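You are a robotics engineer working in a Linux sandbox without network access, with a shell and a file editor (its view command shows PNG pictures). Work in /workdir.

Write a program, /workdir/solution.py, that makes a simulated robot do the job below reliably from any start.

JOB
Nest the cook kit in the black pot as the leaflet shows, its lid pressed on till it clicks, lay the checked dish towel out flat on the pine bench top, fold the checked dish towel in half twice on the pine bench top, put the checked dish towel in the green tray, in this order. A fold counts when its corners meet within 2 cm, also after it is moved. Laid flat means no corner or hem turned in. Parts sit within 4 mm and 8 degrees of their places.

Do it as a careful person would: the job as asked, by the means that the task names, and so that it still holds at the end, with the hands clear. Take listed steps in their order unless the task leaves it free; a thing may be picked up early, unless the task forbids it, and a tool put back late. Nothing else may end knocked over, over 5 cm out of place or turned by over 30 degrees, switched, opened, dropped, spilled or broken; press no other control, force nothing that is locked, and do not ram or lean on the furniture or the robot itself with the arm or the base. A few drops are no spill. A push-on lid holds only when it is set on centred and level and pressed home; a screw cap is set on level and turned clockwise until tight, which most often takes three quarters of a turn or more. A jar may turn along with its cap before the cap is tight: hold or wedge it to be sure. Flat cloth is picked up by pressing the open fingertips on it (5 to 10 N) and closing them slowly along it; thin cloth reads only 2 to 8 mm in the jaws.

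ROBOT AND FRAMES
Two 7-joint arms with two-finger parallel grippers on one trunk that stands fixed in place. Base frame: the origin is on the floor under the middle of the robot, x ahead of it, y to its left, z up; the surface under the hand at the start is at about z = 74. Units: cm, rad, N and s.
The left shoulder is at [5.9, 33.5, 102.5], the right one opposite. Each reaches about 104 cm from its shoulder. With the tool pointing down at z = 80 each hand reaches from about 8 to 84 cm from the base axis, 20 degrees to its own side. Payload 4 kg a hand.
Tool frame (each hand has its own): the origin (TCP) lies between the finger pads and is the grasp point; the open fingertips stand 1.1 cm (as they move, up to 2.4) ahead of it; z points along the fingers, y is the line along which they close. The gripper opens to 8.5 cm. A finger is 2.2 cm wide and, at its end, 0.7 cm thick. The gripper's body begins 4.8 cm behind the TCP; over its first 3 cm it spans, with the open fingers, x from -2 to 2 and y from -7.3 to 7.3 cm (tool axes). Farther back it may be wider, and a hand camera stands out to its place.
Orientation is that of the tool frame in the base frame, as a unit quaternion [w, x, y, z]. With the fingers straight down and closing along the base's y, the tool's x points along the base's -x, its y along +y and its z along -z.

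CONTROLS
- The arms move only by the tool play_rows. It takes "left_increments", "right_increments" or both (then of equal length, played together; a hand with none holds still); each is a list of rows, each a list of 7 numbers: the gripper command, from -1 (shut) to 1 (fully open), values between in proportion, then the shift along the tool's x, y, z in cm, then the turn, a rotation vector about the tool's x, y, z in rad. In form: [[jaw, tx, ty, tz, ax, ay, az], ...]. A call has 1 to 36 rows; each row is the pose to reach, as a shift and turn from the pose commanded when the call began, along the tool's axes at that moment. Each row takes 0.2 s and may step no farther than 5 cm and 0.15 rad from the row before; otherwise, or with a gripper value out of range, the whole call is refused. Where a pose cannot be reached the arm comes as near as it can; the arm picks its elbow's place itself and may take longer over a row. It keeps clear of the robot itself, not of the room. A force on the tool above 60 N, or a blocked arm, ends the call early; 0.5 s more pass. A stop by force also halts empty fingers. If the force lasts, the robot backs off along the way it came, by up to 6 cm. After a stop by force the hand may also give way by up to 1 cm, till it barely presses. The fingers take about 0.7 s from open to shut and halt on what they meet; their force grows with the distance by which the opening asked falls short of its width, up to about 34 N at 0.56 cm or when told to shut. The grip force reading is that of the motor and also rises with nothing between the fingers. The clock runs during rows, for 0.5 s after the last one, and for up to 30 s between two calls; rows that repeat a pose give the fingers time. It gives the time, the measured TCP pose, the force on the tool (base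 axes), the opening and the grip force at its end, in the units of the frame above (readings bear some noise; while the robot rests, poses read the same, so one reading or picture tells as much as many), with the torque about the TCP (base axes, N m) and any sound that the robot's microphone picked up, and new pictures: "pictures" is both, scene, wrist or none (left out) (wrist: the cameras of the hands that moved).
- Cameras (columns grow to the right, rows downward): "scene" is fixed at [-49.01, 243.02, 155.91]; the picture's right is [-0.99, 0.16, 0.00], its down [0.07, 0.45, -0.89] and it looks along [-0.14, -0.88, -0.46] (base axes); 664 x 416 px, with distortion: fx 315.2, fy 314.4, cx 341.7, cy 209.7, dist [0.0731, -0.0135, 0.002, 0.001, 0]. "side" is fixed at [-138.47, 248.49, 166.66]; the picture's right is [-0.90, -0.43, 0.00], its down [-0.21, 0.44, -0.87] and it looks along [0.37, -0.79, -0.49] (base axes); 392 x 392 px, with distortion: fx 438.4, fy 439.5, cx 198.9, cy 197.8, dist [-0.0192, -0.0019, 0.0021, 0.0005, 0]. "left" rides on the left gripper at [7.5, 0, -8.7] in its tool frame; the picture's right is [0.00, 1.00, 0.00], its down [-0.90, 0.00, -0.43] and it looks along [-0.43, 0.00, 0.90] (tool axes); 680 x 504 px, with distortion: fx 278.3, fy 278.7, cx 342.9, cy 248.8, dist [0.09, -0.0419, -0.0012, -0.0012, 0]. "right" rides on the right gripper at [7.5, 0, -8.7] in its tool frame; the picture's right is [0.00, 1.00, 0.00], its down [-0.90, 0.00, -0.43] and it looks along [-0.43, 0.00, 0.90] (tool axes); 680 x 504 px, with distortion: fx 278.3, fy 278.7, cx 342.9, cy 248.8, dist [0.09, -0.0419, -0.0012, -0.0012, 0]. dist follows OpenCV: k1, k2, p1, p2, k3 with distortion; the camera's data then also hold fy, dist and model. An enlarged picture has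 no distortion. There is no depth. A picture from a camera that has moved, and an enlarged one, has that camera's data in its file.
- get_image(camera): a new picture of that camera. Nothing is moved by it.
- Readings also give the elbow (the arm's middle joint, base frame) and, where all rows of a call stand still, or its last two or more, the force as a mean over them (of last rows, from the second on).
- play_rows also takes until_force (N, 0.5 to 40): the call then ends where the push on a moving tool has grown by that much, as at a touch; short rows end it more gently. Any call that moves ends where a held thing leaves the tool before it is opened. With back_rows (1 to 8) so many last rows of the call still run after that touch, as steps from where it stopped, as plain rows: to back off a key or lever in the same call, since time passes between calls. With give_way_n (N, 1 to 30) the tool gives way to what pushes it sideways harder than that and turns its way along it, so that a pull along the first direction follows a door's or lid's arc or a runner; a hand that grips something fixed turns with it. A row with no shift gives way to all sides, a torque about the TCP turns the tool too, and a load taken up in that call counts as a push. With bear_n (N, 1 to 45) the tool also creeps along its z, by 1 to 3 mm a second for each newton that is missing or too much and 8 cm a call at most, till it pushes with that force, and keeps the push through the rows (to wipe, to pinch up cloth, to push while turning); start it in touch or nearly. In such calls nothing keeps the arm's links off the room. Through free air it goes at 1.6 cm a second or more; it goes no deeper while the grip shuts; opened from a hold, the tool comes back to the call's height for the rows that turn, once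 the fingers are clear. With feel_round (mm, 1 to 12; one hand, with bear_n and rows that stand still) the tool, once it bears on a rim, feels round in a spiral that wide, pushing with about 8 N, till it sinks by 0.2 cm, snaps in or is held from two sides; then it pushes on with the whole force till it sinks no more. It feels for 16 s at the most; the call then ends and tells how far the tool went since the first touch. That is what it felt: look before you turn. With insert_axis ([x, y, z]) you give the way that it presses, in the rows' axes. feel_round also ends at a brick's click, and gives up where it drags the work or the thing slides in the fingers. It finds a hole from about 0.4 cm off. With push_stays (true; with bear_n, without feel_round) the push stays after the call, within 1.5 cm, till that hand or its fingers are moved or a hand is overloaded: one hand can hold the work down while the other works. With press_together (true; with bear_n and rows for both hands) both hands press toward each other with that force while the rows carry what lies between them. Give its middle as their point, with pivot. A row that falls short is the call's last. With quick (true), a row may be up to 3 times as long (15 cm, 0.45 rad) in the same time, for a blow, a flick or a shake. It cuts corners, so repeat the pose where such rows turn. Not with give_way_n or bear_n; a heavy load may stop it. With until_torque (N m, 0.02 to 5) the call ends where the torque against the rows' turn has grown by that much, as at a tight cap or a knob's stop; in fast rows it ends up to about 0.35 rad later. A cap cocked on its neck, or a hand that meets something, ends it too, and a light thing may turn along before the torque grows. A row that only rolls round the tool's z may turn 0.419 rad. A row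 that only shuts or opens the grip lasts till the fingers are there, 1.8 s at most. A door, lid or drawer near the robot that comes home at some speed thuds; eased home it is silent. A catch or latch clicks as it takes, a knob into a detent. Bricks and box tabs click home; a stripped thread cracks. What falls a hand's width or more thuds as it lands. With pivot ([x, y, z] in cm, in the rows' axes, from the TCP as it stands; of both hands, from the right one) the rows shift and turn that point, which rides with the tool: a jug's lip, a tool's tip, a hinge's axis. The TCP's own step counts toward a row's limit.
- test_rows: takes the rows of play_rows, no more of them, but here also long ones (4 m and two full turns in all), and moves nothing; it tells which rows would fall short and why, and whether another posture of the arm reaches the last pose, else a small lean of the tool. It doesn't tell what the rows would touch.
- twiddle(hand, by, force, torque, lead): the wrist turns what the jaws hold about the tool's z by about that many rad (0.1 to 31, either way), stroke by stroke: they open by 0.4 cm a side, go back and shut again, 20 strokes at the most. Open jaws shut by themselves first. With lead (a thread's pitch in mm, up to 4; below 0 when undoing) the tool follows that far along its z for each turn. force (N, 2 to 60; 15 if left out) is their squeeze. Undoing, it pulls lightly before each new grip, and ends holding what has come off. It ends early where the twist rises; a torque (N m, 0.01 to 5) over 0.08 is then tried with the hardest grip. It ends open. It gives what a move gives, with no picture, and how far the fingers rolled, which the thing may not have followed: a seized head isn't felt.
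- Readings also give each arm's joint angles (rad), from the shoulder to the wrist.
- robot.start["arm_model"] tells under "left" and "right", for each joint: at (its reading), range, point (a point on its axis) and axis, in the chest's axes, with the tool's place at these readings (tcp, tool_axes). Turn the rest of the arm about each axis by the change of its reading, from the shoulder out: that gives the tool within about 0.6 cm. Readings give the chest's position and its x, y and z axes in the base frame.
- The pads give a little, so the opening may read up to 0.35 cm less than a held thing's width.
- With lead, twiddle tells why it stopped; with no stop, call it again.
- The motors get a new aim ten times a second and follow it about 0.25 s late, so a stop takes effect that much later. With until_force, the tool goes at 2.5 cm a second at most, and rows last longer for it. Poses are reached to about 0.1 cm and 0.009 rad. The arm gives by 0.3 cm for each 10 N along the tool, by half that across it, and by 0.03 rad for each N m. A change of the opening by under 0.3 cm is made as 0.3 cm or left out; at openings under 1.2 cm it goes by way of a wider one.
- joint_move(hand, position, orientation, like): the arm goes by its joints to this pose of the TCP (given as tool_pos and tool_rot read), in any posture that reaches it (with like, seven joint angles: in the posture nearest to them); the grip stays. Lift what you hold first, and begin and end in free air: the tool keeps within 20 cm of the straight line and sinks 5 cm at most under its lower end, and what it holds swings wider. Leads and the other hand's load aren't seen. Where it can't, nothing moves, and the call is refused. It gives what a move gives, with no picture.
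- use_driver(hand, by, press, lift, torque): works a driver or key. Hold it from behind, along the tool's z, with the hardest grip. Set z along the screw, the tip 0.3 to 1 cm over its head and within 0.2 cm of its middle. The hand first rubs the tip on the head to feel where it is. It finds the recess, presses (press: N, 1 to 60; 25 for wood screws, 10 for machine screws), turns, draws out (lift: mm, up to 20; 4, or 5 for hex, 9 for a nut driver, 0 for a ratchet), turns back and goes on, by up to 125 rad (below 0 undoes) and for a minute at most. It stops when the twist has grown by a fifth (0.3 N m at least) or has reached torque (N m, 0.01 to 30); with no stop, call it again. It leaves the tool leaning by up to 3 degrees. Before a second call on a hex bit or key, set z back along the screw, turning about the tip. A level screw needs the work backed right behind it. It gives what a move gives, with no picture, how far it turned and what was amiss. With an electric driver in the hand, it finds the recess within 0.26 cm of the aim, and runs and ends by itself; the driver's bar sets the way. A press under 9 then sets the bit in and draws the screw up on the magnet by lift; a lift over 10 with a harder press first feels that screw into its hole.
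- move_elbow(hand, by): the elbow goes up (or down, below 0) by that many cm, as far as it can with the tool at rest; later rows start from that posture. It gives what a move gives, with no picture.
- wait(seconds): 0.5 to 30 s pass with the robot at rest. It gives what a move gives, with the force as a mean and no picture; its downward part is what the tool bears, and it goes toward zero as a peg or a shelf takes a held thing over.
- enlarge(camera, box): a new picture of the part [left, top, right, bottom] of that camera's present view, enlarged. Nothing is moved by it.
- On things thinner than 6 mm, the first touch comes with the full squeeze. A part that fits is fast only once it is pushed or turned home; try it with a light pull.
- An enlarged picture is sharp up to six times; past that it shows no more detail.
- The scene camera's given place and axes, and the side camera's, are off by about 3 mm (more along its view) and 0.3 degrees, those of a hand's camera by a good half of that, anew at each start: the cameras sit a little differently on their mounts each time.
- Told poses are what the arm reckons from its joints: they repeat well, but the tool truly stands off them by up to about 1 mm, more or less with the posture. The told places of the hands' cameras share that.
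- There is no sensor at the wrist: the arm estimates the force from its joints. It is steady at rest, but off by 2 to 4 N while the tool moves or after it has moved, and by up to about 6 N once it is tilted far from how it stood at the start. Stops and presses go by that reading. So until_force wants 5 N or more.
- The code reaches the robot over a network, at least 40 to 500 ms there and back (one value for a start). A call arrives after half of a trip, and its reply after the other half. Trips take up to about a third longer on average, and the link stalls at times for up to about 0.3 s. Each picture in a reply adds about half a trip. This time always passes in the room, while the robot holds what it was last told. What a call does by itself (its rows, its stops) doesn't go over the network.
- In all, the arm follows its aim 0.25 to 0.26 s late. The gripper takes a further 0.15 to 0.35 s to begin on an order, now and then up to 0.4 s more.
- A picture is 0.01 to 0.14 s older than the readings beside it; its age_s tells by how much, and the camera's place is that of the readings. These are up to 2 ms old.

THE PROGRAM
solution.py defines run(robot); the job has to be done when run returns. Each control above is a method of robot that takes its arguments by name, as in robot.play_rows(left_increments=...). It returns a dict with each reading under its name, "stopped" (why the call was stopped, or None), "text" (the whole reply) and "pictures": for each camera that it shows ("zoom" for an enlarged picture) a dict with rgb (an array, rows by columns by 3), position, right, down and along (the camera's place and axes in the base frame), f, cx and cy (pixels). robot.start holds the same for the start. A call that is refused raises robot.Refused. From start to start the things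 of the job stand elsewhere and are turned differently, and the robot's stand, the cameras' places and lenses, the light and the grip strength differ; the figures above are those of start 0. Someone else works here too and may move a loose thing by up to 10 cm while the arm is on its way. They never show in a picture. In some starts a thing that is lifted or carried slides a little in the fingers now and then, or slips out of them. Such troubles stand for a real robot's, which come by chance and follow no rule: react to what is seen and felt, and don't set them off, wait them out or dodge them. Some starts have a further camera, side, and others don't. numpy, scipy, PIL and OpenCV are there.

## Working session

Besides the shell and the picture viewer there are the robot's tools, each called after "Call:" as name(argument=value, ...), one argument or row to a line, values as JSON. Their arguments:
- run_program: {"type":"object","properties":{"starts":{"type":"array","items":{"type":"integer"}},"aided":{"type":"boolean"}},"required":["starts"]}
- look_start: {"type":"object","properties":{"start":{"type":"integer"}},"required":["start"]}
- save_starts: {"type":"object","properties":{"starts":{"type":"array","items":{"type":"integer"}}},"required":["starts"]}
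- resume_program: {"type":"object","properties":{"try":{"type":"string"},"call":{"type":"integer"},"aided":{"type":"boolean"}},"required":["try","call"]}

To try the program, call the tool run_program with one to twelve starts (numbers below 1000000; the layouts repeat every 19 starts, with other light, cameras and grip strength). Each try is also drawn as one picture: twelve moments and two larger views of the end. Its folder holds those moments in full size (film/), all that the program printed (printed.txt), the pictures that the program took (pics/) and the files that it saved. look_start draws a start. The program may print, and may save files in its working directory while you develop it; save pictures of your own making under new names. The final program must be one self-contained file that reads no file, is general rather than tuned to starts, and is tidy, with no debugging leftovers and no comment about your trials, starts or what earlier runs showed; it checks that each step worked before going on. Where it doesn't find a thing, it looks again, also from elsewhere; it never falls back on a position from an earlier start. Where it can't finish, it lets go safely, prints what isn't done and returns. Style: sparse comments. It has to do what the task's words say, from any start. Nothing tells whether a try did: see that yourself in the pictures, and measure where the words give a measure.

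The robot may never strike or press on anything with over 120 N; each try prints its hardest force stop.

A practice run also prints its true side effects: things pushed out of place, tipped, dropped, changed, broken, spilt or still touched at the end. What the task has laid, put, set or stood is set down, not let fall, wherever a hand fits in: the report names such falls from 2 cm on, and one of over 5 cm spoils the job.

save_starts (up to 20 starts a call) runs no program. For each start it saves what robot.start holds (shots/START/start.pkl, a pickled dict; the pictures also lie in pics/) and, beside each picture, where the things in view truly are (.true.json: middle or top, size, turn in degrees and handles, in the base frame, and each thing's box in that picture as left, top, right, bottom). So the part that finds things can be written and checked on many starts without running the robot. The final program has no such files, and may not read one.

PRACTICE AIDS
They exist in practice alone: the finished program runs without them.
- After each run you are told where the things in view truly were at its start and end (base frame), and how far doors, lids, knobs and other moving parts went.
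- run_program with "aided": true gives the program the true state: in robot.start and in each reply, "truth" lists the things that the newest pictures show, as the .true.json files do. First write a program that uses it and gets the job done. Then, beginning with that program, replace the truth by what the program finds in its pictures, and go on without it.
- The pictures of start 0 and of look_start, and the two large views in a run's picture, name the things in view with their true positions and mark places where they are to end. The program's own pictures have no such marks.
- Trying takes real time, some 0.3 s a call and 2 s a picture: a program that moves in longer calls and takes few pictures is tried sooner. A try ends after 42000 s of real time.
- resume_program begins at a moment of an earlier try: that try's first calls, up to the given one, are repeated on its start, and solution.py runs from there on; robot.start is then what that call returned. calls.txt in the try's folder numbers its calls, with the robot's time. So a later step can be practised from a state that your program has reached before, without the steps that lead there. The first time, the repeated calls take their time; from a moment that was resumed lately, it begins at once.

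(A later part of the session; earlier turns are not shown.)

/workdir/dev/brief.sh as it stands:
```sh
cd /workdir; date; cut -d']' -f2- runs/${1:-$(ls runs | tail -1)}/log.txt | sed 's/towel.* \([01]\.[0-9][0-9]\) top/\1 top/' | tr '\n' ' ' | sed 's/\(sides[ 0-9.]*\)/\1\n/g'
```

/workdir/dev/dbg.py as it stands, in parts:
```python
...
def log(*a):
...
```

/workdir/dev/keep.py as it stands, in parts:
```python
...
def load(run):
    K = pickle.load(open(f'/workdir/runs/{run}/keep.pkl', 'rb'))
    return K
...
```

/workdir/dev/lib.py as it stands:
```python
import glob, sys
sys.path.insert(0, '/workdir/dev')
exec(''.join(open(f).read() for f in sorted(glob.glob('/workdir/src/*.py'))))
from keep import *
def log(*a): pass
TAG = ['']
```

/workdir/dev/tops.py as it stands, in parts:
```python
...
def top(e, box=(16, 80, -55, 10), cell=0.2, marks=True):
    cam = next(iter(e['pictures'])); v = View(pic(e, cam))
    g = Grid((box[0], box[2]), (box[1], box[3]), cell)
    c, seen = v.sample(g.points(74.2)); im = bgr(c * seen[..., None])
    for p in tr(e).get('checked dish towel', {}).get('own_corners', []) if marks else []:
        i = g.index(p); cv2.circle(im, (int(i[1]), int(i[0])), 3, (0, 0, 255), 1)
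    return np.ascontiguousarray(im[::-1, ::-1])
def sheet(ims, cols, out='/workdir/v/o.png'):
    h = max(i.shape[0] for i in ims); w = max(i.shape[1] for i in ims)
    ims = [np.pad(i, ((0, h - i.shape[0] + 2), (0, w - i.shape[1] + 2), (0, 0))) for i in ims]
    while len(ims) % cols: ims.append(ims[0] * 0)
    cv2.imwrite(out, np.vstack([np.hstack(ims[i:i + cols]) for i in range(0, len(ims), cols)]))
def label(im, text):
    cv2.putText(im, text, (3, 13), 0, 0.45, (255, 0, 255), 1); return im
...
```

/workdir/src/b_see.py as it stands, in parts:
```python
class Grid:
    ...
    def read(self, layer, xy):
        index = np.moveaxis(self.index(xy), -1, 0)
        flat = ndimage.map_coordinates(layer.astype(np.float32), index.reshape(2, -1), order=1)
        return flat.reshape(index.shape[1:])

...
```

Call:
run_program(
  starts=[100,101,102,103,104,105,106,107,108,109,110,111],
  aided=true,
)

```text
start 100: the program ran to its end; ended at 892 s after 366 calls; force stops 0; side effects: camp tray was pushed out of place; picture: runs/038_start100/film.png
truly, at the start (base frame, cm): windscreen ring middle [51.1, 27.0, 77.7], turned -4.0 degrees; brass dish middle [27.6, 26.5, 75.9], turned 163.0 degrees; purple can stove middle [41.5, 29.5, 77.2], turned -90.0 degrees; orange flame cover middle [41.3, 12.5, 76.7], turned -90.0 degrees; white fuel measure middle [40.5, 21.2, 75.7], turned -90.0 degrees; billy lid middle [31.3, 15.0, 76.3], turned -90.0 degrees; checked dish towel middle [56.9, -13.4, 76.3], its own corners [[56.5, -27.1, 74.1], [52.6, -17.2, 74.1], [62.1, 0.4, 74.1], [63.4, -16.8, 74.6]], 19% lying open; pine bench top top [61.5, -15.5, 74.0], turned 90.0 degrees; camp tray top [41.6, -48.5, 74.4], turned -73.0 degrees; cook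 kit board middle [42.5, 21.0, 75.0], turned -90.0 degrees; black billy pot middle [52.3, 13.8, 78.8], turned -90.0 degrees
truly, at the end (base frame, cm): windscreen ring middle [51.1, 27.0, 77.7], turned -4.0 degrees; brass dish middle [27.6, 26.5, 75.9], turned 163.0 degrees; purple can stove middle [41.5, 29.5, 77.2], turned -90.0 degrees; orange flame cover middle [41.3, 12.5, 76.7], turned -90.0 degrees; white fuel measure middle [40.5, 21.2, 75.7], turned -90.0 degrees; billy lid middle [31.3, 15.0, 76.3], turned -90.0 degrees; checked dish towel middle [49.1, -22.3, 74.3], its own corners [[28.4, -3.6, 74.5], [63.6, 0.3, 74.1], [60.1, -42.9, 74.1], [40.7, -36.0, 74.1]], 82% lying open; pine bench top top [61.5, -15.5, 74.0], turned 90.0 degrees; camp tray top [38.6, -61.6, 74.4], turned -90.0 degrees; cook kit board middle [42.5, 21.0, 75.0], turned -90.0 degrees; black billy pot middle [52.3, 13.8, 78.8], turned -90.0 degrees
truly, parts that move: brown kit box right side turns from 90 (shut) to 0 (open) degrees: 0 at the start, 0 to 0 on the way, 0 at the end; brown kit box right front ear turns from 90 (shut) to 0 (open) degrees: -0 at the start, -0 to -0 on the way, -0 at the end
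<run_path>.Failed: the towel is not folded

start 101: the program ran to its end; ended at 1084 s after 425 calls; force stops 0; side effects: camp tray was pushed out of place; picture: runs/038_start101/film.png
truly, at the start (base frame, cm): windscreen ring middle [52.2, 21.5, 77.7], turned -166.0 degrees; brass dish middle [29.2, 27.1, 75.9], turned 143.0 degrees; purple can stove middle [41.5, 24.5, 77.2], turned -90.0 degrees; orange flame cover middle [41.3, 7.5, 76.7], turned -90.0 degrees; white fuel measure middle [40.5, 16.2, 75.7], turned -90.0 degrees; billy lid middle [31.3, 10.0, 76.3], turned -90.0 degrees; checked dish towel middle [52.2, -15.7, 76.6], its own corners [[53.8, -29.5, 74.1], [48.5, -17.6, 74.1], [58.5, -6.3, 74.1], [48.2, -20.0, 77.8]], 16% lying open; pine bench top top [61.5, -20.5, 74.0], turned 90.0 degrees; camp tray top [43.7, -54.5, 74.4], turned -82.0 degrees; black billy pot middle [52.3, 8.8, 78.8], turned -90.0 degrees; cook kit board middle [42.5, 16.0, 75.0], turned -90.0 degrees
truly, at the end (base frame, cm): windscreen ring middle [52.2, 21.5, 77.7], turned -166.0 degrees; brass dish middle [29.2, 27.1, 75.9], turned 143.0 degrees; purple can stove middle [41.5, 24.5, 77.2], turned -90.0 degrees; orange flame cover middle [41.3, 7.5, 76.7], turned -90.0 degrees; white fuel measure middle [40.5, 16.2, 75.7], turned -90.0 degrees; billy lid middle [31.3, 10.0, 76.3], turned -90.0 degrees; checked dish towel middle [38.0, -15.5, 74.7], its own corners [[30.7, -2.4, 74.1], [31.7, -3.3, 74.3], [23.4, -20.2, 74.1], [23.5, -16.6, 74.1]], 31% lying open; pine bench top top [61.5, -20.5, 74.0], turned 90.0 degrees; camp tray top [39.0, -66.6, 74.4], turned -90.0 degrees; cook kit board middle [42.5, 16.0, 75.0], turned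 -90.0 degrees; black billy pot middle [52.3, 8.8, 78.8], turned -90.0 degrees
truly, parts that move: brown kit box right front ear turns from 90 (shut) to 0 (open) degrees: -0 at the start, -0 to -0 on the way, -0 at the end
<run_path>.Failed: the towel is not folded

start 102: the program ran to its end; ended at 1011 s after 405 calls; force stops 0; side effects: camp tray was pushed out of place; picture: runs/038_start102/film.png
truly, at the start (base frame, cm): windscreen ring middle [58.7, 28.0, 77.7], turned 85.0 degrees; brass dish middle [32.7, 22.3, 75.9], turned -146.0 degrees; purple can stove middle [47.5, 27.5, 77.2], turned -131.0 degrees; orange flame cover middle [46.3, 7.5, 76.7], turned -90.0 degrees; white fuel measure middle [46.7, 13.9, 75.7], turned 114.0 degrees; billy lid middle [36.3, 10.0, 76.3], turned -90.0 degrees; checked dish towel middle [57.9, -19.1, 76.8], its own corners [[60.9, -33.4, 74.1], [54.5, -24.3, 74.1], [62.0, -7.5, 74.1], [57.9, -24.0, 81.0]], 16% lying open; pine bench top top [66.5, -20.5, 74.0], turned 90.0 degrees; camp tray top [46.7, -57.7, 74.4], turned -91.0 degrees; cook kit board middle [47.5, 16.0, 75.0], turned -90.0 degrees; black billy pot middle [57.3, 8.8, 78.8], turned -90.0 degrees
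truly, at the end (base frame, cm): windscreen ring middle [58.7, 28.0, 77.7], turned 85.0 degrees; brass dish middle [32.7, 22.3, 75.9], turned -146.0 degrees; purple can stove middle [47.5, 27.5, 77.2], turned -131.0 degrees; orange flame cover middle [46.3, 7.5, 76.7], turned -90.0 degrees; white fuel measure middle [46.7, 13.9, 75.7], turned 114.0 degrees; billy lid middle [36.3, 10.0, 76.3], turned -90.0 degrees; checked dish towel middle [45.8, -25.0, 75.6], its own corners [[49.4, -24.4, 74.1], [46.3, -11.6, 74.1], [47.0, -26.0, 75.0], [44.4, -41.6, 74.1]], 30% lying open; pine bench top top [66.5, -20.5, 74.0], turned 90.0 degrees; camp tray top [43.0, -67.2, 74.4], turned -90.0 degrees; cook kit board middle [47.5, 16.0, 75.0], turned -90.0 degrees; black billy pot middle [57.3, 8.8, 78.8], turned -90.0 degrees
truly, parts that move: brown kit box right side turns from 90 (shut) to 0 (open) degrees: 0 at the start, 0 to 0 on the way, 0 at the end
<run_path>.Failed: the towel is not folded

start 103: the program ran to its end; ended at 604 s after 258 calls; force stops 0; side effects: camp tray was pushed out of place; picture: runs/038_start103/film.png
truly, at the start (base frame, cm): windscreen ring middle [52.5, 38.5, 77.7], turned -90.0 degrees; brass dish middle [29.6, 42.7, 75.9], turned -130.0 degrees; purple can stove middle [41.0, 42.3, 77.2], turned 83.0 degrees; orange flame cover middle [41.3, 22.5, 76.7], turned -90.0 degrees; white fuel measure middle [43.9, 29.9, 75.7], turned 157.0 degrees; billy lid middle [31.3, 25.0, 76.3], turned -90.0 degrees; checked dish towel middle [47.9, -3.9, 76.2], its own corners [[52.5, -16.9, 74.1], [45.5, -7.9, 74.1], [49.6, 10.6, 74.1], [56.9, -3.3, 74.3]], 19% lying open; pine bench top top [61.5, -5.5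, 74.0], turned 90.0 degrees; camp tray top [41.8, -34.6, 74.4], turned -89.0 degrees; black billy pot middle [52.3, 23.8, 78.8], turned -90.0 degrees; cook kit board middle [42.5, 31.0, 75.0], turned -90.0 degrees
truly, at the end (base frame, cm): windscreen ring middle [52.5, 38.5, 77.7], turned -90.0 degrees; brass dish middle [29.6, 42.7, 75.9], turned -130.0 degrees; purple can stove middle [41.0, 42.3, 77.2], turned 83.0 degrees; orange flame cover middle [41.3, 23.1, 76.7], turned -91.0 degrees; white fuel measure middle [43.9, 29.9, 75.7], turned 157.0 degrees; billy lid middle [31.3, 25.0, 76.3], turned -90.0 degrees; checked dish towel middle [51.7, -4.2, 74.9], its own corners [[62.8, 12.7, 74.7], [34.9, 12.2, 75.8], [49.1, -2.4, 74.1], [58.3, -28.1, 75.0]], 40% lying open; pine bench top top [61.5, -5.5, 74.0], turned 90.0 degrees; camp tray top [38.7, -51.9, 74.4], turned -90.0 degrees; cook kit board middle [42.5, 31.0, 75.0], turned -90.0 degrees; black billy pot middle [52.3, 23.8, 78.8], turned -90.0 degrees
truly, parts that move: brown kit box right side turns from 90 (shut) to 0 (open) degrees: 0 at the start, 0 to 0 on the way, 0 at the end
<run_path>.Failed: the towel is not folded

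start 104: the program ran to its end; ended at 909 s after 351 calls; force stops 0; side effects: camp tray was pushed out of place; picture: runs/038_start104/film.png
truly, at the start (base frame, cm): windscreen ring middle [52.5, 28.5, 77.7], turned -90.0 degrees; brass dish middle [29.1, 32.1, 75.9], turned 140.0 degrees; purple can stove middle [41.5, 29.5, 77.2], turned -90.0 degrees; orange flame cover middle [41.3, 12.5, 76.7], turned -90.0 degrees; white fuel measure middle [37.2, 20.4, 75.7], turned 167.0 degrees; billy lid middle [28.4, 15.3, 76.3], turned -2.0 degrees; checked dish towel middle [47.8, -8.7, 76.6], its own corners [[48.2, -21.5, 74.1], [44.4, -10.6, 74.1], [55.0, 0.8, 74.1], [49.8, -12.1, 80.6]], 15% lying open; pine bench top top [61.5, -15.5, 74.0], turned 90.0 degrees; camp tray top [43.2, -50.5, 74.4], turned -96.0 degrees; black billy pot middle [52.3, 13.8, 78.8], turned -90.0 degrees; cook kit board middle [42.5, 21.0, 75.0], turned -90.0 degrees
truly, at the end (base frame, cm): windscreen ring middle [52.5, 28.5, 77.7], turned -90.0 degrees; brass dish middle [29.1, 32.1, 75.9], turned 140.0 degrees; purple can stove middle [41.5, 29.5, 77.2], turned -90.0 degrees; orange flame cover middle [41.3, 12.5, 76.7], turned -90.0 degrees; white fuel measure middle [37.2, 20.4, 75.7], turned 167.0 degrees; billy lid middle [28.4, 15.3, 76.3], turned -2.0 degrees; checked dish towel middle [46.0, -15.5, 74.4], its own corners [[67.0, -33.7, 75.2], [66.1, 0.7, 74.1], [23.0, 0.0, 74.1], [29.2, -16.0, 74.2]], 80% lying open; pine bench top top [61.5, -15.5, 74.0], turned 90.0 degrees; camp tray top [38.3, -61.5, 74.4], turned -90.0 degrees; cook kit board middle [42.5, 21.0, 75.0], turned -90.0 degrees; black billy pot middle [52.3, 13.8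, 78.8], turned -90.0 degrees
truly, parts that move: brown kit box right side turns from 90 (shut) to 0 (open) degrees: 0 at the start, 0 to 0 on the way, 0 at the end
<run_path>.Failed: the towel is not folded

start 105: the program ran to its end; ended at 888 s after 366 calls; force stops 0; side effects: camp tray was pushed out of place; picture: runs/038_start105/film.png
truly, at the start (base frame, cm): windscreen ring middle [62.5, 23.5, 77.7], turned -90.0 degrees; brass dish middle [42.5, 22.7, 75.9], turned 88.0 degrees; purple can stove middle [51.5, 24.5, 77.2], turned -90.0 degrees; orange flame cover middle [51.8, 9.2, 76.7], turned 11.0 degrees; white fuel measure middle [50.5, 16.2, 75.7], turned -90.0 degrees; billy lid middle [41.3, 10.0, 76.3], turned -90.0 degrees; checked dish towel middle [61.7, -18.7, 76.1], its own corners [[62.0, -32.3, 74.1], [56.5, -22.7, 74.1], [66.5, -8.5, 74.1], [73.3, -15.3, 74.2]], 22% lying open; pine bench top top [71.5, -20.5, 74.0], turned 90.0 degrees; camp tray top [52.7, -47.8, 74.4], turned -100.0 degrees; cook kit board middle [52.5, 16.0, 75.0], turned -90.0 degrees; black billy pot middle [62.3, 8.8, 78.8], turned -90.0 degrees
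truly, at the end (base frame, cm): windscreen ring middle [62.5, 23.5, 77.7], turned -90.0 degrees; brass dish middle [42.5, 22.7, 75.9], turned 88.0 degrees; purple can stove middle [51.5, 24.5, 77.2], turned -90.0 degrees; orange flame cover middle [51.8, 9.2, 76.7], turned 11.0 degrees; white fuel measure middle [50.5, 16.2, 75.7], turned -90.0 degrees; billy lid middle [41.3, 10.0, 76.3], turned -90.0 degrees; checked dish towel middle [58.6, -23.3, 74.5], its own corners [[73.3, -47.1, 74.1], [71.4, -20.2, 74.8], [35.6, -6.2, 74.1], [67.9, -7.2, 75.6]], 55% lying open; pine bench top top [71.5, -20.5, 74.0], turned 90.0 degrees; camp tray top [48.3, -66.6, 74.4], turned -90.0 degrees; cook kit board middle [52.5, 16.0, 75.0], turned -90.0 degrees; black billy pot middle [62.3, 8.8, 78.8], turned -90.0 degrees
truly, parts that move: brown kit box right side turns from 90 (shut) to 0 (open) degrees: 0 at the start, 0 to 0 on the way, 0 at the end
<run_path>.Failed: the towel is not folded

start 106: the program ran to its end; ended at 1058 s after 413 calls; force stops 0; side effects: camp tray was pushed out of place; picture: runs/038_start106/film.png
truly, at the start (base frame, cm): windscreen ring middle [52.5, 32.8, 77.7], turned 109.0 degrees; brass dish middle [29.2, 30.9, 75.9], turned 162.0 degrees; purple can stove middle [41.5, 29.5, 77.2], turned -90.0 degrees; orange flame cover middle [41.3, 12.5, 76.7], turned -90.0 degrees; white fuel measure middle [51.2, 22.9, 75.7], turned -73.0 degrees; billy lid middle [31.4, 13.4, 76.3], turned -90.0 degrees; checked dish towel middle [52.0, -10.5, 76.6], its own corners [[53.3, -22.8, 74.1], [48.1, -13.0, 74.1], [60.4, 0.7, 74.1], [57.6, -11.8, 75.6]], 15% lying open; pine bench top top [61.5, -15.5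, 74.0], turned 90.0 degrees; camp tray top [40.3, -44.9, 74.4], turned -87.0 degrees; cook kit board middle [42.5, 21.0, 75.0], turned -90.0 degrees; black billy pot middle [52.3, 13.8, 78.8], turned -90.0 degrees
truly, at the end (base frame, cm): windscreen ring middle [52.5, 32.8, 77.7], turned 109.0 degrees; brass dish middle [29.2, 30.9, 75.9], turned 162.0 degrees; purple can stove middle [41.5, 29.5, 77.2], turned -90.0 degrees; orange flame cover middle [41.3, 12.5, 76.7], turned -90.0 degrees; white fuel measure middle [51.2, 22.9, 75.7], turned -73.0 degrees; billy lid middle [31.4, 13.4, 76.3], turned -90.0 degrees; checked dish towel middle [36.9, -5.7, 75.6], its own corners [[41.4, -13.1, 74.1], [40.3, -6.5, 75.0], [45.2, -12.6, 74.1], [37.6, -19.8, 74.1]], 21% lying open; pine bench top top [61.5, -15.5, 74.0], turned 90.0 degrees; camp tray top [38.6, -61.8, 74.4], turned -90.0 degrees; cook kit board middle [42.5, 21.0, 75.0], turned -90.0 degrees; black billy pot middle [52.3, 13.8, 78.8], turned -90.0 degrees
truly, parts that move: brown kit box right side turns from 90 (shut) to 0 (open) degrees: 0 at the start, 0 to 0 on the way, 0 at the end; brown kit box back wall turns from 90 (shut) to 0 (open) degrees: -0 at the start, -0 to -0 on the way, -0 at the end; brown kit box right front ear turns from 90 (shut) to 0 (open) degrees: -0 at the start, -0 to -0 on the way, -0 at the end
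<run_path>.Failed: the towel is not folded

start 107: the program ran to its end; ended at 1068 s after 451 calls; force stops 0; side effects: camp tray was pushed out of place; picture: runs/038_start107/film.png
truly, at the start (base frame, cm): windscreen ring middle [55.5, 37.1, 77.7], turned -174.0 degrees; brass dish middle [33.7, 35.8, 75.9], turned 102.0 degrees; purple can stove middle [44.7, 34.0, 77.2], turned -94.0 degrees; orange flame cover middle [46.3, 17.5, 76.7], turned -90.0 degrees; white fuel measure middle [45.5, 26.2, 75.7], turned -90.0 degrees; billy lid middle [34.4, 18.0, 76.3], turned 55.0 degrees; checked dish towel middle [53.3, -5.2, 76.7], its own corners [[54.0, -18.8, 74.1], [49.6, -7.8, 74.1], [60.1, 7.0, 74.1], [54.9, -12.3, 80.7]], 16% lying open; pine bench top top [66.5, -10.5, 74.0], turned 90.0 degrees; camp tray top [45.3, -42.5, 74.4], turned -94.0 degrees; cook kit board middle [47.5, 26.0, 75.0], turned -90.0 degrees; black billy pot middle [57.3, 18.8, 78.8], turned -90.0 degrees
truly, at the end (base frame, cm): windscreen ring middle [55.5, 37.1, 77.7], turned -174.0 degrees; brass dish middle [33.7, 35.8, 75.9], turned 102.0 degrees; purple can stove middle [44.7, 34.0, 77.2], turned -94.0 degrees; orange flame cover middle [46.3, 17.5, 76.7], turned -90.0 degrees; white fuel measure middle [45.5, 26.2, 75.7], turned -90.0 degrees; billy lid middle [34.4, 18.0, 76.3], turned 55.0 degrees; checked dish towel middle [56.8, -7.4, 74.5], its own corners [[65.4, -33.8, 74.2], [61.8, -4.2, 74.1], [36.1, 12.1, 75.5], [68.3, 6.2, 75.2]], 44% lying open; pine bench top top [66.5, -10.5, 74.0], turned 90.0 degrees; camp tray top [43.4, -56.5, 74.4], turned -90.0 degrees; cook kit board middle [47.5, 26.0, 75.0], turned -90.0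 degrees; black billy pot middle [57.3, 18.8, 78.8], turned -90.0 degrees
truly, parts that move: brown kit box right side turns from 90 (shut) to 0 (open) degrees: 0 at the start, 0 to 0 on the way, 0 at the end; brown kit box right front ear turns from 90 (shut) to 0 (open) degrees: -0 at the start, -0 to -0 on the way, -0 at the end
<run_path>.Failed: the towel is not folded

start 108: the program ran to its end; ended at 1069 s after 408 calls; force stops 0; side effects: camp tray was pushed out of place; picture: runs/038_start108/film.png
truly, at the start (base frame, cm): windscreen ring middle [52.5, 28.5, 77.7], turned -90.0 degrees; brass dish middle [26.6, 30.5, 75.9], turned -47.0 degrees; purple can stove middle [39.3, 26.8, 77.2], turned -107.0 degrees; orange flame cover middle [41.3, 12.5, 76.7], turned -90.0 degrees; white fuel measure middle [44.2, 20.4, 75.7], turned -86.0 degrees; billy lid middle [30.8, 12.9, 76.3], turned 93.0 degrees; checked dish towel middle [51.6, -13.9, 76.4], its own corners [[53.5, -25.6, 74.1], [47.8, -17.7, 74.1], [56.8, -3.5, 74.1], [55.4, -19.2, 78.4]], 18% lying open; pine bench top top [61.5, -15.5, 74.0], turned 90.0 degrees; camp tray top [40.3, -46.8, 74.4], turned -95.0 degrees; black billy pot middle [52.3, 13.8, 78.8], turned -90.0 degrees; cook kit board middle [42.5, 21.0, 75.0], turned -90.0 degrees
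truly, at the end (base frame, cm): windscreen ring middle [52.5, 28.5, 77.7], turned -90.0 degrees; brass dish middle [26.6, 30.5, 75.9], turned -47.0 degrees; purple can stove middle [39.3, 26.8, 77.2], turned -107.0 degrees; orange flame cover middle [41.3, 12.5, 76.7], turned -90.0 degrees; white fuel measure middle [44.2, 20.4, 75.7], turned -86.0 degrees; billy lid middle [30.8, 12.9, 76.3], turned 93.0 degrees; checked dish towel middle [42.0, -18.9, 75.7], its own corners [[39.5, -22.4, 74.1], [40.0, -37.5, 74.1], [42.8, -21.3, 74.4], [45.2, -4.5, 74.1]], 31% lying open; pine bench top top [61.5, -15.5, 74.0], turned 90.0 degrees; camp tray top [38.8, -61.4, 74.4], turned -90.0 degrees; cook kit board middle [42.5, 21.0, 75.0], turned -90.0 degrees; black billy pot middle [52.3, 13.8, 78.8], turned -90.0 degrees
truly, parts that move: brown kit box right side turns from 90 (shut) to 0 (open) degrees: 0 at the start, 0 to 0 on the way, 0 at the end; brown kit box right front ear turns from 90 (shut) to 0 (open) degrees: -0 at the start, -0 to -0 on the way, -0 at the end
<run_path>.Failed: the towel is not folded

start 109: the program ran to its end; ended at 873 s after 367 calls; force stops 0; side effects: camp tray was pushed out of place; picture: runs/038_start109/film.png
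truly, at the start (base frame, cm): windscreen ring middle [51.5, 25.9, 77.7], turned 93.0 degrees; brass dish middle [31.5, 29.0, 75.9], turned -90.0 degrees; purple can stove middle [41.5, 29.5, 77.2], turned -90.0 degrees; orange flame cover middle [41.3, 12.5, 76.7], turned -90.0 degrees; white fuel measure middle [39.1, 21.4, 75.7], turned 110.0 degrees; billy lid middle [28.4, 13.9, 76.3], turned 154.0 degrees; checked dish towel middle [53.2, -15.9, 76.5], its own corners [[55.1, -28.4, 74.1], [49.2, -21.3, 74.1], [59.3, -5.7, 74.1], [60.3, -20.3, 76.5]], 15% lying open; pine bench top top [61.5, -15.5, 74.0], turned 90.0 degrees; camp tray top [42.7, -43.9, 74.4], turned -104.0 degrees; black billy pot middle [52.3, 13.8, 78.8], turned -90.0 degrees; cook kit board middle [42.5, 21.0, 75.0], turned -90.0 degrees
truly, at the end (base frame, cm): windscreen ring middle [51.5, 25.9, 77.7], turned 94.0 degrees; brass dish middle [31.5, 29.0, 75.9], turned -90.0 degrees; purple can stove middle [41.5, 29.5, 77.2], turned -90.0 degrees; orange flame cover middle [41.4, 12.6, 76.7], turned -89.0 degrees; white fuel measure middle [39.1, 21.4, 75.7], turned 110.0 degrees; billy lid middle [28.4, 13.9, 76.3], turned 154.0 degrees; checked dish towel middle [51.3, -13.2, 74.5], its own corners [[30.0, 5.3, 75.6], [63.2, 1.8, 75.1], [59.7, -40.9, 74.1], [54.5, -8.1, 74.1]], 48% lying open; pine bench top top [61.5, -15.5, 74.0], turned 90.0 degrees; camp tray top [38.3, -61.5, 74.4], turned -90.0 degrees; cook kit board middle [42.5, 21.0, 75.0], turned -90.0 degrees; black billy pot middle [52.3, 13.8, 78.8], turned -90.0 degrees
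truly, parts that move: brown kit box right back ear turns from 90 (shut) to 0 (open) degrees: 0 at the start, 0 to 0 on the way, 0 at the end; brown kit box right front ear turns from 90 (shut) to 0 (open) degrees: -0 at the start, -0 to -0 on the way, -0 at the end
<run_path>.Failed: the towel is not folded

start 110: the program ran to its end; ended at 830 s after 335 calls; force stops 0; side effects: camp tray was pushed out of place; picture: runs/038_start110/film.png
truly, at the start (base frame, cm): windscreen ring middle [53.2, 27.7, 77.7], turned -176.0 degrees; brass dish middle [26.8, 24.1, 75.9], turned 73.0 degrees; purple can stove middle [40.4, 24.3, 77.2], turned -15.0 degrees; orange flame cover middle [41.3, 7.5, 76.7], turned -90.0 degrees; white fuel measure middle [44.4, 15.7, 75.7], turned 4.0 degrees; billy lid middle [31.3, 10.0, 76.3], turned -90.0 degrees; checked dish towel middle [48.1, -12.0, 76.3], its own corners [[48.1, -25.3, 74.4], [43.8, -14.8, 74.1], [57.1, -3.4, 74.1], [52.9, -19.0, 74.2]], 19% lying open; pine bench top top [61.5, -20.5, 74.0], turned 90.0 degrees; camp tray top [41.9, -48.1, 74.4], turned -80.0 degrees; cook kit board middle [42.5, 16.0, 75.0], turned -90.0 degrees; black billy pot middle [52.3, 8.8, 78.8], turned -90.0 degrees; green tray middle [41.9, -48.1, 75.5], turned -80.0 degrees
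truly, at the end (base frame, cm): windscreen ring middle [53.2, 27.7, 77.7], turned -176.0 degrees; brass dish middle [26.8, 24.1, 75.9], turned 73.0 degrees; purple can stove middle [40.4, 24.3, 77.2], turned -15.0 degrees; orange flame cover middle [41.3, 7.5, 76.7], turned -90.0 degrees; white fuel measure middle [44.4, 15.7, 75.7], turned 4.0 degrees; billy lid middle [31.3, 10.0, 76.3], turned -90.0 degrees; checked dish towel middle [41.0, -29.5, 75.4], its own corners [[39.1, -46.7, 76.6], [45.5, -38.8, 75.1], [48.8, -21.9, 74.1], [46.6, -29.8, 75.2]], 24% lying open; pine bench top top [61.5, -20.5, 74.0], turned 90.0 degrees; camp tray top [38.5, -66.7, 74.4], turned -90.0 degrees; cook kit board middle [42.5, 16.0, 75.0], turned -90.0 degrees; black billy pot middle [52.3, 8.8, 78.8], turned -90.0 degrees
truly, parts that move: brown kit box right side turns from 90 (shut) to 0 (open) degrees: 0 at the start, 0 to 0 on the way, 0 at the end
<run_path>.Failed: the towel is not folded

start 111: the program ran to its end; ended at 780 s after 330 calls; force stops 0; side effects: camp tray was pushed out of place; picture: runs/038_start111/film.png
truly, at the start (base frame, cm): windscreen ring middle [52.5, 28.5, 77.7], turned -90.0 degrees; brass dish middle [31.8, 30.3, 75.9], turned 138.0 degrees; purple can stove middle [43.7, 30.5, 77.2], turned -89.0 degrees; orange flame cover middle [41.3, 12.5, 76.7], turned -90.0 degrees; white fuel measure middle [40.5, 21.2, 75.7], turned -90.0 degrees; billy lid middle [31.3, 15.0, 76.3], turned -90.0 degrees; checked dish towel middle [53.6, -12.5, 76.1], its own corners [[55.5, -24.9, 74.1], [49.7, -18.3, 74.1], [57.6, -1.9, 74.1], [61.3, -15.0, 75.7]], 19% lying open; pine bench top top [61.5, -15.5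, 74.0], turned 90.0 degrees; camp tray top [43.0, -43.5, 74.4], turned -80.0 degrees; black billy pot middle [52.3, 13.8, 78.8], turned -90.0 degrees; cook kit board middle [42.5, 21.0, 75.0], turned -90.0 degrees; green tray middle [43.0, -43.5, 75.5], turned -80.0 degrees
truly, at the end (base frame, cm): windscreen ring middle [52.5, 28.5, 77.7], turned -90.0 degrees; brass dish middle [31.8, 30.3, 75.9], turned 138.0 degrees; purple can stove middle [43.7, 30.5, 77.2], turned -89.0 degrees; orange flame cover middle [41.3, 12.5, 76.7], turned -90.0 degrees; white fuel measure middle [40.5, 21.3, 75.7], turned -90.0 degrees; billy lid middle [31.3, 15.0, 76.3], turned -90.0 degrees; checked dish towel middle [45.0, -21.5, 75.1], its own corners [[38.5, -38.0, 74.1], [36.6, -20.3, 74.1], [47.9, -10.1, 74.9], [36.3, -18.0, 74.1]], 26% lying open; pine bench top top [61.5, -15.5, 74.0], turned 90.0 degrees; camp tray top [38.6, -61.3, 74.4], turned -90.0 degrees; cook kit board middle [42.5, 21.0, 75.0], turned -90.0 degrees; black billy pot middle [52.3, 13.8, 78.8], turned -90.0 degrees
truly, parts that move: brown kit box right side turns from 90 (shut) to 0 (open) degrees: 0 at the start, 0 to 0 on the way, 0 at the end
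<run_path>.Failed: the towel is not folded
```

```bash
cd /workdir; for s in 100 101 103; do echo == $s; grep -v "tray\|rim\|shift\|pinched" runs/038_start$s/log.txt | sed 's/towel.* \([01]\.[0-9]*\) top/\1 top/; s/sides.*//' | sed 's/^\[[0-9]* [0-9]*s \(p[0-9]*\)\]/\1/' | tr -s ' ' | tr '\n' '|' | sed 's/|\(p[0-9]* state\)/\n\1/g' | cut -c1-520; echo; done; cat runs/038*/log.txt | grep "UPSET\|!!" | cut -d']' -f2 | cut -c1-60 | sort | uniq -c | sort -rn | head
```

```text
== 100
p2 bench 21.25 6.86 1.12 0.35 pot says [22.04, 7.06]
p5 state 0.19 top 7.1 |p5 sees [2.0, 1.0] 2|p7 tip 0.32 top 24.0 |p8 span 49.75|p8 stretched 0.10 top 36.2 |p9 tips 0.48 top 7.1 |p9 tips [0.08, 0.09]|p10 lay 1 1 37.09 back|p10 RESULT lay 1 1 back 0.97 top 1.3 42.8 34.3 42.8 33.7
p11 state 0.97 top 1.3 |p11 sees [9.0, 11.0] 99|p11 faults 0 0 [0.17, 0.09, 0.11, 0.11]|p13 lay 1 1.00 37.30 back|p13 RESULT lay 1 1.00 back 0.98 top 1.1 43.2 34.9 42.9 34.4
p14 state 0.98 top 1.1 |p14 sees [9.0, 11.0] 99|p14 faults 0 0 [0.09, 0.1, 0.09, 0.12]|p18 mounts [-0.17, 0.11, 0.0] [0.17, -0.03, 0.0]|p18 RESULT pick gap1 4.80|p20 RESULT aim back [0.34, 0.25]|p20 RESULT laid bottom-top L [0.1, 0.7, -0.2] R [-0.2, 0.4, -0.9]
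p21 state 0.50 top 1.0 |p21 sees [9.0, 5.0] 45|p21 RESULT fold1 bottom-top L [0.1, 0.7, -0.2] R [-0.1, 0.4, -0.9]|p21 outline [21.7, 35.86]|p21 RESULT pick gap2 5.00|p23 RESULT laid bottom-top L [-0.7, -1.9, -0.5] R [-0.4, -8.2, -1.0]
p24 state 0.35 top 3.0 |p24 sees [4.0, 7.0] 25|p24 RESULT fold2 bottom-top L [-0.9, -1.8, -0.3] R [-0.2, -8.2, -1.0]|p24 outline [26.87, 27.63]|p26 tip 0.30 top 23.4 |p27 span 38.37|p27 stretched 0.14 top 35.5 |p27 !! right hand out of reach, approached as far as the arm can: row 9 (row 9: joint 6 at its end (1 is at the shoulder); short by 3.2 cm and 0.0 rad)|p27 UPSET out of reach|p27 !! right hand out of reach, approached as far as the arm can: row 3 (row 3: joint 6 at its end (1 is at the shoulder); short by 0.
p28 state 0.23 top 5.0 |p28 sees [4.0, 3.0] 8|p30 tip 0.28 top 23.4 |p31 span 38.87|p31 stretched 0.13 top 35.3 |p31 !! right hand out of reach, approached as far as the arm can: row 9 (row 9: joint 6 at its end (1 is at the shoulder); short by 3.2 cm and 0.0 rad)|p31 UPSET out of reach
p32 state 0.25 top 5.7 |p32 sees [4.0, 2.0] 6|p34 tip 0.33 top 23.1 |p35 span 49.75|p35 stretched 0.14 top 36.3 |p36 tips 0.49 top 7.2 |p36 tips [0.08, 0.14]|p37 lay 1 1 37.14 toe|p37 RESULT lay 1 1 toe 0.81 top 2.2 42.8 35.0 42.8 21.2
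p38 state 0.81 top 2.2 |p38 sees [9.0, 11.0] 80|p38 faults 35 8 [0.1, 0.09, 0.49, 0.09]|p40 !! stopped in row 18 (right hand): the held thing left the tool; the commanded pose is now the measured one|p40 UPSET stopped in row 18 (right hand): the held thing left the tool; the commanded pose is now the measured one
p41 state 0.27 top 5.9 |p41 sees [3.0, 2.0] 5|p43 tip 0.20 top 27.0 |p44 span 45.46|p44 stretched 0.10 top 39.0 |p45 tips 0.38 top 7.0 |p45 tips [0.09]|p46 lay 1 1 36.71 plain|p46 RESULT lay 1 1 plain 0.82 top 2.2 34.7 35.4 43.3 20.6
p47 state 0.82 top 2.2 |p47 sees [9.0, 11.0] 81|p47 faults 34 8 [0.37, 0.08, 0.49, 0.08]|p47 Traceback (most recent call last):| File "solution.py", line 1559, in run| body(SPY[0])| ~~~~^^^^^^^^| File "solution.py", line 1604, in body| b.survey(); Towel(a, b).run()| ~~~~~~~~~~~~~~~^^| File "solution.py", line 1520, in run| raise Failed('the towel is not folded')|<run_path>.Failed: the towel is not folded||

== 101
p2 bench 21.50 1.96 0.92 0.33 pot says [22.32, 2.16]
p5 state 0.16 top 8.4 |p5 sees [3.0, 3.0] 6|p7 tip 0.25 top 27.4 |p8 span 49.31|p8 stretched 0.14 top 38.6 |p9 tips 0.41 top 6.5 |p9 tips [0.09]|p10 lay 0 1 24.79 plain|p10 RESULT lay 0 1 plain 0.98 top 1.0 43.3 35.1 42.6 34.9
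p11 state 0.98 top 1.0 |p11 sees [9.0, 11.0] 99|p11 faults 0 0 [0.11, 0.12, 0.14, 0.11]|p15 mounts [-0.37, 0.04, 0.0] [-0.02, 0.04, 0.0]|p15 RESULT pick gap1 4.80|p17 RESULT aim back [-0.2, 0.25]|p17 RESULT laid bottom-top L [0.1, -0.6, -0.6] R [0.0, -1.0, -0.2]
p18 state 0.51 top 0.9 |p18 sees [9.0, 5.0] 45|p18 RESULT fold1 bottom-top L [0.1, -0.6, -0.6] R [0.0, -1.0, -0.2]|p18 outline [21.56, 35.4]|p18 RESULT pick gap2 5.00|p20 RESULT laid bottom-top L [-1.4, 1.2, -0.2] R [-15.2, -5.4, 0.0]
p21 state 0.36 top 4.5 |p21 sees [5.0, 6.0] 24|p21 RESULT fold2 bottom-top L [-2.7, 0.8, -0.2] R [-15.1, -5.3, 0.0]|p21 outline [24.8, 26.6]|p23 tip 0.26 top 23.1 |p24 span 42.04|p24 stretched 0.12 top 35.9 |p24 !! right hand out of reach, approached as far as the arm can: row 9 (row 9: joint 6 at its end (1 is at the shoulder); short by 2.3 cm and 0.0 rad)|p24 UPSET out of reach
p25 state 0.25 top 6.1 |p25 sees [2.0, 5.0] 9|p27 tip 0.24 top 23.4 |p28 span 39.14|p28 stretched 0.15 top 35.6 |p28 !! right hand out of reach, approached as far as the arm can: row 9 (row 9: joint 6 at its end (1 is at the shoulder); short by 2.5 cm and 0.0 rad)|p28 UPSET out of reach
p29 state 0.25 top 5.3 |p29 sees [4.0, 4.0] 10|p31 tip 0.27 top 24.0 |p32 span 43.51|p32 stretched 0.13 top 35.9 |p32 !! right hand out of reach, approached as far as the arm can: row 9 (row 9: joint 6 at its end (1 is at the shoulder); short by 2.3 cm and 0.0 rad)|p32 UPSET out of reach
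p33 state 0.29 top 5.8 |p33 sees [4.0, 5.0] 14|p35 tip 0.25 top 24.6 |p36 span 43.73|p36 stretched 0.15 top 36.1 |p36 !! right hand out of reach, approached as far as the arm can: row 9 (row 9: joint 6 at its end (1 is at the shoulder); short by 2.3 cm and 0.0 rad)|p36 UPSET out of reach
p37 state 0.28 top 5.9 |p37 sees [4.0, 5.0] 10|p39 tip 0.28 top 23.3 |p40 span 49.69|p40 stretched 0.15 top 36.7 |p41 tips 0.50 top 7.8 |p41 tips [0.08, 0.18]|p42 lay 1 1 37.24 toe|p42 RESULT lay 1 1 toe 0.94 top 1.9 42.9 30.7 40.2 34.8
p43 state 0.94 top 1.9 |p43 sees [9.0, 11.0] 94|p43 faults 13 4 [0.11, 0.14, 0.43, 0.1]|p45 lay 0 1.00 29.34 toe|p45 RESULT lay 0 1.00 toe 0.96 top 1.6 43.1 34.9 42.1 34.5
p46 state 0.96 top 1.6 |p46 sees [9.0, 11.0] 99|p46 faults 0 0 [0.13, 0.1, 0.14, 0.1]|p46 RESULT pick gap1 4.00|p48 RESULT aim back [-0.07, -0.14]|p48 RESULT laid bottom-top L [0.1, -0.2, -0.2] R [-0.2, -0.8, -0.2]
p49 state 0.51 top 1.3 |p49 sees [9.0, 5.0] 45|p49 RESULT fold1 bottom-top L [0.1, -0.4, -0.1] R [-0.1, -0.8, -0.2]|p49 outline [21.3, 35.05]|p49 RESULT pick gap2 5.00|p51 RESULT laid max 19.5 [[-0.8, 1.1, -0.2], [-9.1, -16.5, -0.2], [-8.8, -12.9, -0.2]]
p52 state 0.31 top 3.2 |p52 sees [4.0, 6.0] 22|p52 RESULT fold2 max 19.2 [[-1.0, 0.9, -0.2], [-8.3, -16.9, -0.2], [-8.2, -13.3, -0.2]]|p52 outline [23.83, 28.34]|p52 Traceback (most recent call last):| File "solution.py", line 1559, in run| body(SPY[0])| ~~~~^^^^^^^^| File "solution.py", line 1604, in body| b.survey(); Towel(a, b).run()| ~~~~~~~~~~~~~~~^^| File "solution.py", line 1520, in run| raise Failed('the towel is not folded')|<run_path>.Failed: the towel is not folded||

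== 103
p2 bench 21.50 16.69 1.00 0.36 pot says [22.04, 17.14]
p5 state 0.19 top 9.2 |p5 sees [2.0, 2.0] 3|p6 UPSET None
p7 state 0.18 top 6.4 |p7 sees [1.0, 3.0] 3|p9 tip 0.13 top 25.7 |p9 UPSET not in view
p10 state 0.18 top 7.9 |p10 sees [2.0, 2.0] 4|p11 !! stopped in row 3 (left hand): the held thing left the tool; the commanded pose is now the measured one|p12 tip 0.12 top 24.3 |p12 UPSET not in view
p13 state 0.22 top 5.8 |p13 sees [4.0, 6.0] 16|p15 tip 0.14 top 24.6 |p15 UPSET not in view
p16 state 0.24 top 6.8 |p16 sees [3.0, 3.0] 5|p18 tip 0.20 top 26.0 |p19 span 44.69|p19 stretched 0.16 top 37.9 |p19 !! right hand out of reach, approached as far as the arm can: row 10 (row 10: joint 6 at its end (1 is at the shoulder); short by 3.4 cm and 0.0 rad)|p19 UPSET out of reach|p19 !! right hand out of reach, approached as far as the arm can: row 3 (row 3: joint 6 at its end (1 is at the shoulder); short by 0.7 cm and 0.0 rad)
p20 state 0.32 top 5.7 |p20 sees [6.0, 8.0] 24|p22 tip 0.25 top 23.6 |p23 span 41.83|p23 stretched 0.17 top 35.4 |p23 !! right hand out of reach, approached as far as the arm can: row 9 (row 9: joint 6 at its end (1 is at the shoulder); short by 3.2 cm and 0.0 rad)|p23 UPSET out of reach|p23 !! right hand out of reach, approached as far as the arm can: row 3 (row 3: joint 6 at its end (1 is at the shoulder); short by 0.8 cm and 0.0 rad)
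p24 state 0.31 top 5.9 |p24 sees [5.0, 5.0] 16|p26 tip 0.27 top 23.4 |p27 span 49.62|p27 stretched 0.13 top 36.3 |p28 tips 0.47 top 7.5 |p28 tips [0.06, 0.1]|p29 lay 1 1 37.29 plain|p29 RESULT lay 1 1 plain 0.40 top 3.2 41.0 27.9 20.4 27.3
p30 state 0.40 top 3.2 |p30 sees [7.0, 9.0] 29|p30 Traceback (most recent call last):| File "solution.py", line 1559, in run| body(SPY[0])| ~~~~^^^^^^^^| File "solution.py", line 1604, in body| b.survey(); Towel(a, b).run()| ~~~~~~~~~~~~~~~^^| File "solution.py", line 1520, in run| raise Failed('the towel is not folded')|<run_path>.Failed: the towel is not folded||

     69     !! right hand out of reach, approached as far as the arm
     39  UPSET out of reach
      7     !! left hand out of reach, approached as far as the arm 
      5  UPSET not in view
      4  UPSET None
      1  UPSET stopped in row 9 (left hand): the held thing left the
      1  UPSET stopped in row 18 (right hand): the held thing left t
      1  UPSET stopped in row 18 (left hand): the held thing left th
      1  UPSET stopped in row 16 (left hand): the held thing left th
      1  UPSET stopped in row 12 (left hand): the held thing left th
```

```bash
cd /workdir && cat > dev/res.py <<'E'
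import sys,glob,re
for d in sorted(glob.glob(f'/workdir/runs/{sys.argv[1]}_*')):
    L=open(d+'/log.txt').read().split('\n'); out=[]; tag=''
    for l in L:
        m=re.match(r'\[(\d+) (\d+)s p(\d+)\] +(.*)',l)
        if m and re.search(sys.argv[2],m[4]): out.append(('p'+m[3]+' ' if 'p' in sys.argv[3:] else '')+('c'+m[1]+' ' if 'c' in sys.argv[3:] else '')+m[4].replace('RESULT ','').replace(', ',',').replace('bottom-top ',''))
    print(d.split('start')[1],'|'.join(out))
E
python3 dev/res.py 038 'RESULT (aim|fold|pick)' p; echo; python3 dev/res.py 038 'RESULT lay' | sed 's/ top [0-9.]*\( [0-9.]*\)\{4\}//g; s/lay //g; s/1\.00/1/g'
```

```text
100 p18 pick gap1 4.80|p20 aim back [0.34,0.25]|p21 fold1 L [0.1,0.7,-0.2] R [-0.1,0.4,-0.9]|p21 pick gap2 5.00|p24 fold2 L [-0.9,-1.8,-0.3] R [-0.2,-8.2,-1.0]
101 p15 pick gap1 4.80|p17 aim back [-0.2,0.25]|p18 fold1 L [0.1,-0.6,-0.6] R [0.0,-1.0,-0.2]|p18 pick gap2 5.00|p21 fold2 L [-2.7,0.8,-0.2] R [-15.1,-5.3,0.0]|p46 pick gap1 4.00|p48 aim back [-0.07,-0.14]|p49 fold1 L [0.1,-0.4,-0.1] R [-0.1,-0.8,-0.2]|p49 pick gap2 5.00|p52 fold2 max 19.2 [[-1.0,0.9,-0.2],[-8.3,-16.9,-0.2],[-8.2,-13.3,-0.2]]
102 p15 pick gap1 4.00|p17 aim back [0.3,0.23]
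103 
104 
105 
106 p35 pick gap1 4.80|p37 aim back [0.26,0.02]|p38 fold1 L [-0.1,-1.5,-0.1] R [0.4,0.6,-0.6]|p38 pick gap2 6.00|p41 fold2 L [-0.8,-1.8,-0.3] R [3.2,-15.4,0.0]
107 p18 pick gap1 4.80|p20 aim back [0.3,0.17]|p21 fold1 L [-0.1,-0.8,0.0] R [0.3,0.3,-0.4]|p21 pick gap2 6.00|p24 fold2 max 18.4 [[-2.3,-1.8,-0.5],[-7.8,-16.7,-0.5],[-7.9,-12.7,-0.6]]|p38 pick gap1 4.80|p40 aim back [-0.08,-0.09]|p41 fold1 L [0.4,0.6,-0.2] R [0.3,-0.3,-0.3]|p41 pick gap2 6.00|p44 fold2 max 17.4 [[6.4,16.2,-0.5],[4.6,13.9,-0.5],[-0.4,0.5,-0.5]]
108 p15 pick gap1 4.00|p17 aim back [0.42,0.26]|p18 fold1 L [-0.1,0.7,-0.2] R [-0.2,0.1,-0.5]|p18 pick gap2 6.00|p21 fold2 max 17.2 [[3.6,16.8,-1.7],[-4.3,5.5,-2.0],[4.7,14.3,-2.1]]|p32 pick gap1 4.00|p34 aim back [0.03,-0.04]|p35 fold1 L [-0.3,-0.8,0.0] R [0.8,0.3,-0.3]|p35 pick gap2 6.00|p38 fold2 L [2.4,2.5,-0.3] R [-0.6,-4.3,-1.2]
109 
110 p33 pick gap1 4.80|p35 aim back [0.43,1.1]
111 

100 1 1 back 0.97|1 1 back 0.98|1 1 toe 0.81|1 1 plain 0.82
101 0 1 plain 0.98|1 1 toe 0.94|0 1 toe 0.96
102 1 1 plain 1
103 1 1 plain 0.40
104 1 1 toe 0.44|0 1 toe 0.80
105 1 1 plain 0.46|1 1 toe 0.46|1 1 toe 0.46|1 1 toe 0.47|1 1 plain 0.55
106 1 1 plain 0.48|1 1 back 0.97
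107 1 1 toe 0.94|0 1 plain 0.98|0 1 plain 0.97|1 1 back 0.48|1 1 toe 0.44
108 1 1 plain 0.98|0 1 toe 0.89|1 1 back 0.97
109 1 1 back 0.47|1 1 toe 0.48
110 1 1 toe 0.57|0 1 plain 0.86|0 -1 back 0.88|1 1 toe 0.97|1 1 back 0.98
111 
```

```bash
cd /workdir && cat > dev/pics.py <<'E'
"""pics.py cols cell RUN:i,j ...  rectified pictures from several runs (box env BOX)"""
exec(open('/workdir/dev/tops.py').read().split("if __name__")[0])
box = eval(os.environ.get('BOX', '(16,76,-55,20)')); ims = []
for a in sys.argv[3:]:
    R, I = a.split(':'); r, s = R.split('_'); K = load(f'{r}_start{s}')
    for i in eval('[' + I + ']'): ims.append(label(top(K[i], box, float(sys.argv[2])), f'{s}:{i} {K[i]["tag"]}'))
sheet(ims, int(sys.argv[1]))
E
BOX='(16,62,-45,15)' python3 dev/pics.py 4 0.19 038_100:21,24 038_101:18,21,49,52 038_106:38,41 038_107:21,24 038_108:35,38; sed -n '/p21\]/,/p24\]/p' runs/038_start101/log.txt | head -3 | cut -c1-150;  sed -n '/p18\] RESULT fold1/,/p21\]/p' runs/038_start101/log.txt | cut -c1-170
```

```text
[129 328s p21] state towel 21,-26,0.1 36,-20,0.1 29,-2,0.1 32,-3,0.3 0.36 top 4.5 sides 25.3 16.0 19.9 2.8
[129 328s p21]   sees [5.0, 6.0] 24
[129 328s p21] RESULT fold2 bottom-top L [-2.7, 0.8, -0.2] R [-15.1, -5.3, 0.0]
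[109 284s p18] RESULT fold1 bottom-top L [0.1, -0.6, -0.6] R [0.0, -1.0, -0.2]
[109 284s p18]   outline [21.56, 35.4]
[109 284s p18] RESULT pick gap2 5.00
[111 288s p19]   shift [0.08, 0.04] 0.98
[112 288s p20]   shift [0.29, -0.04] 0.99
[117 299s p20]   pinched l 1.12/28 r 1.00/26
[123 315s p20] RESULT laid bottom-top L [-1.4, 1.2, -0.2] R [-15.2, -5.4, 0.0]
[129 328s p21] state towel 21,-26,0.1 36,-20,0.1 29,-2,0.1 32,-3,0.3 0.36 top 4.5 sides 25.3 16.0 19.9 2.8
```

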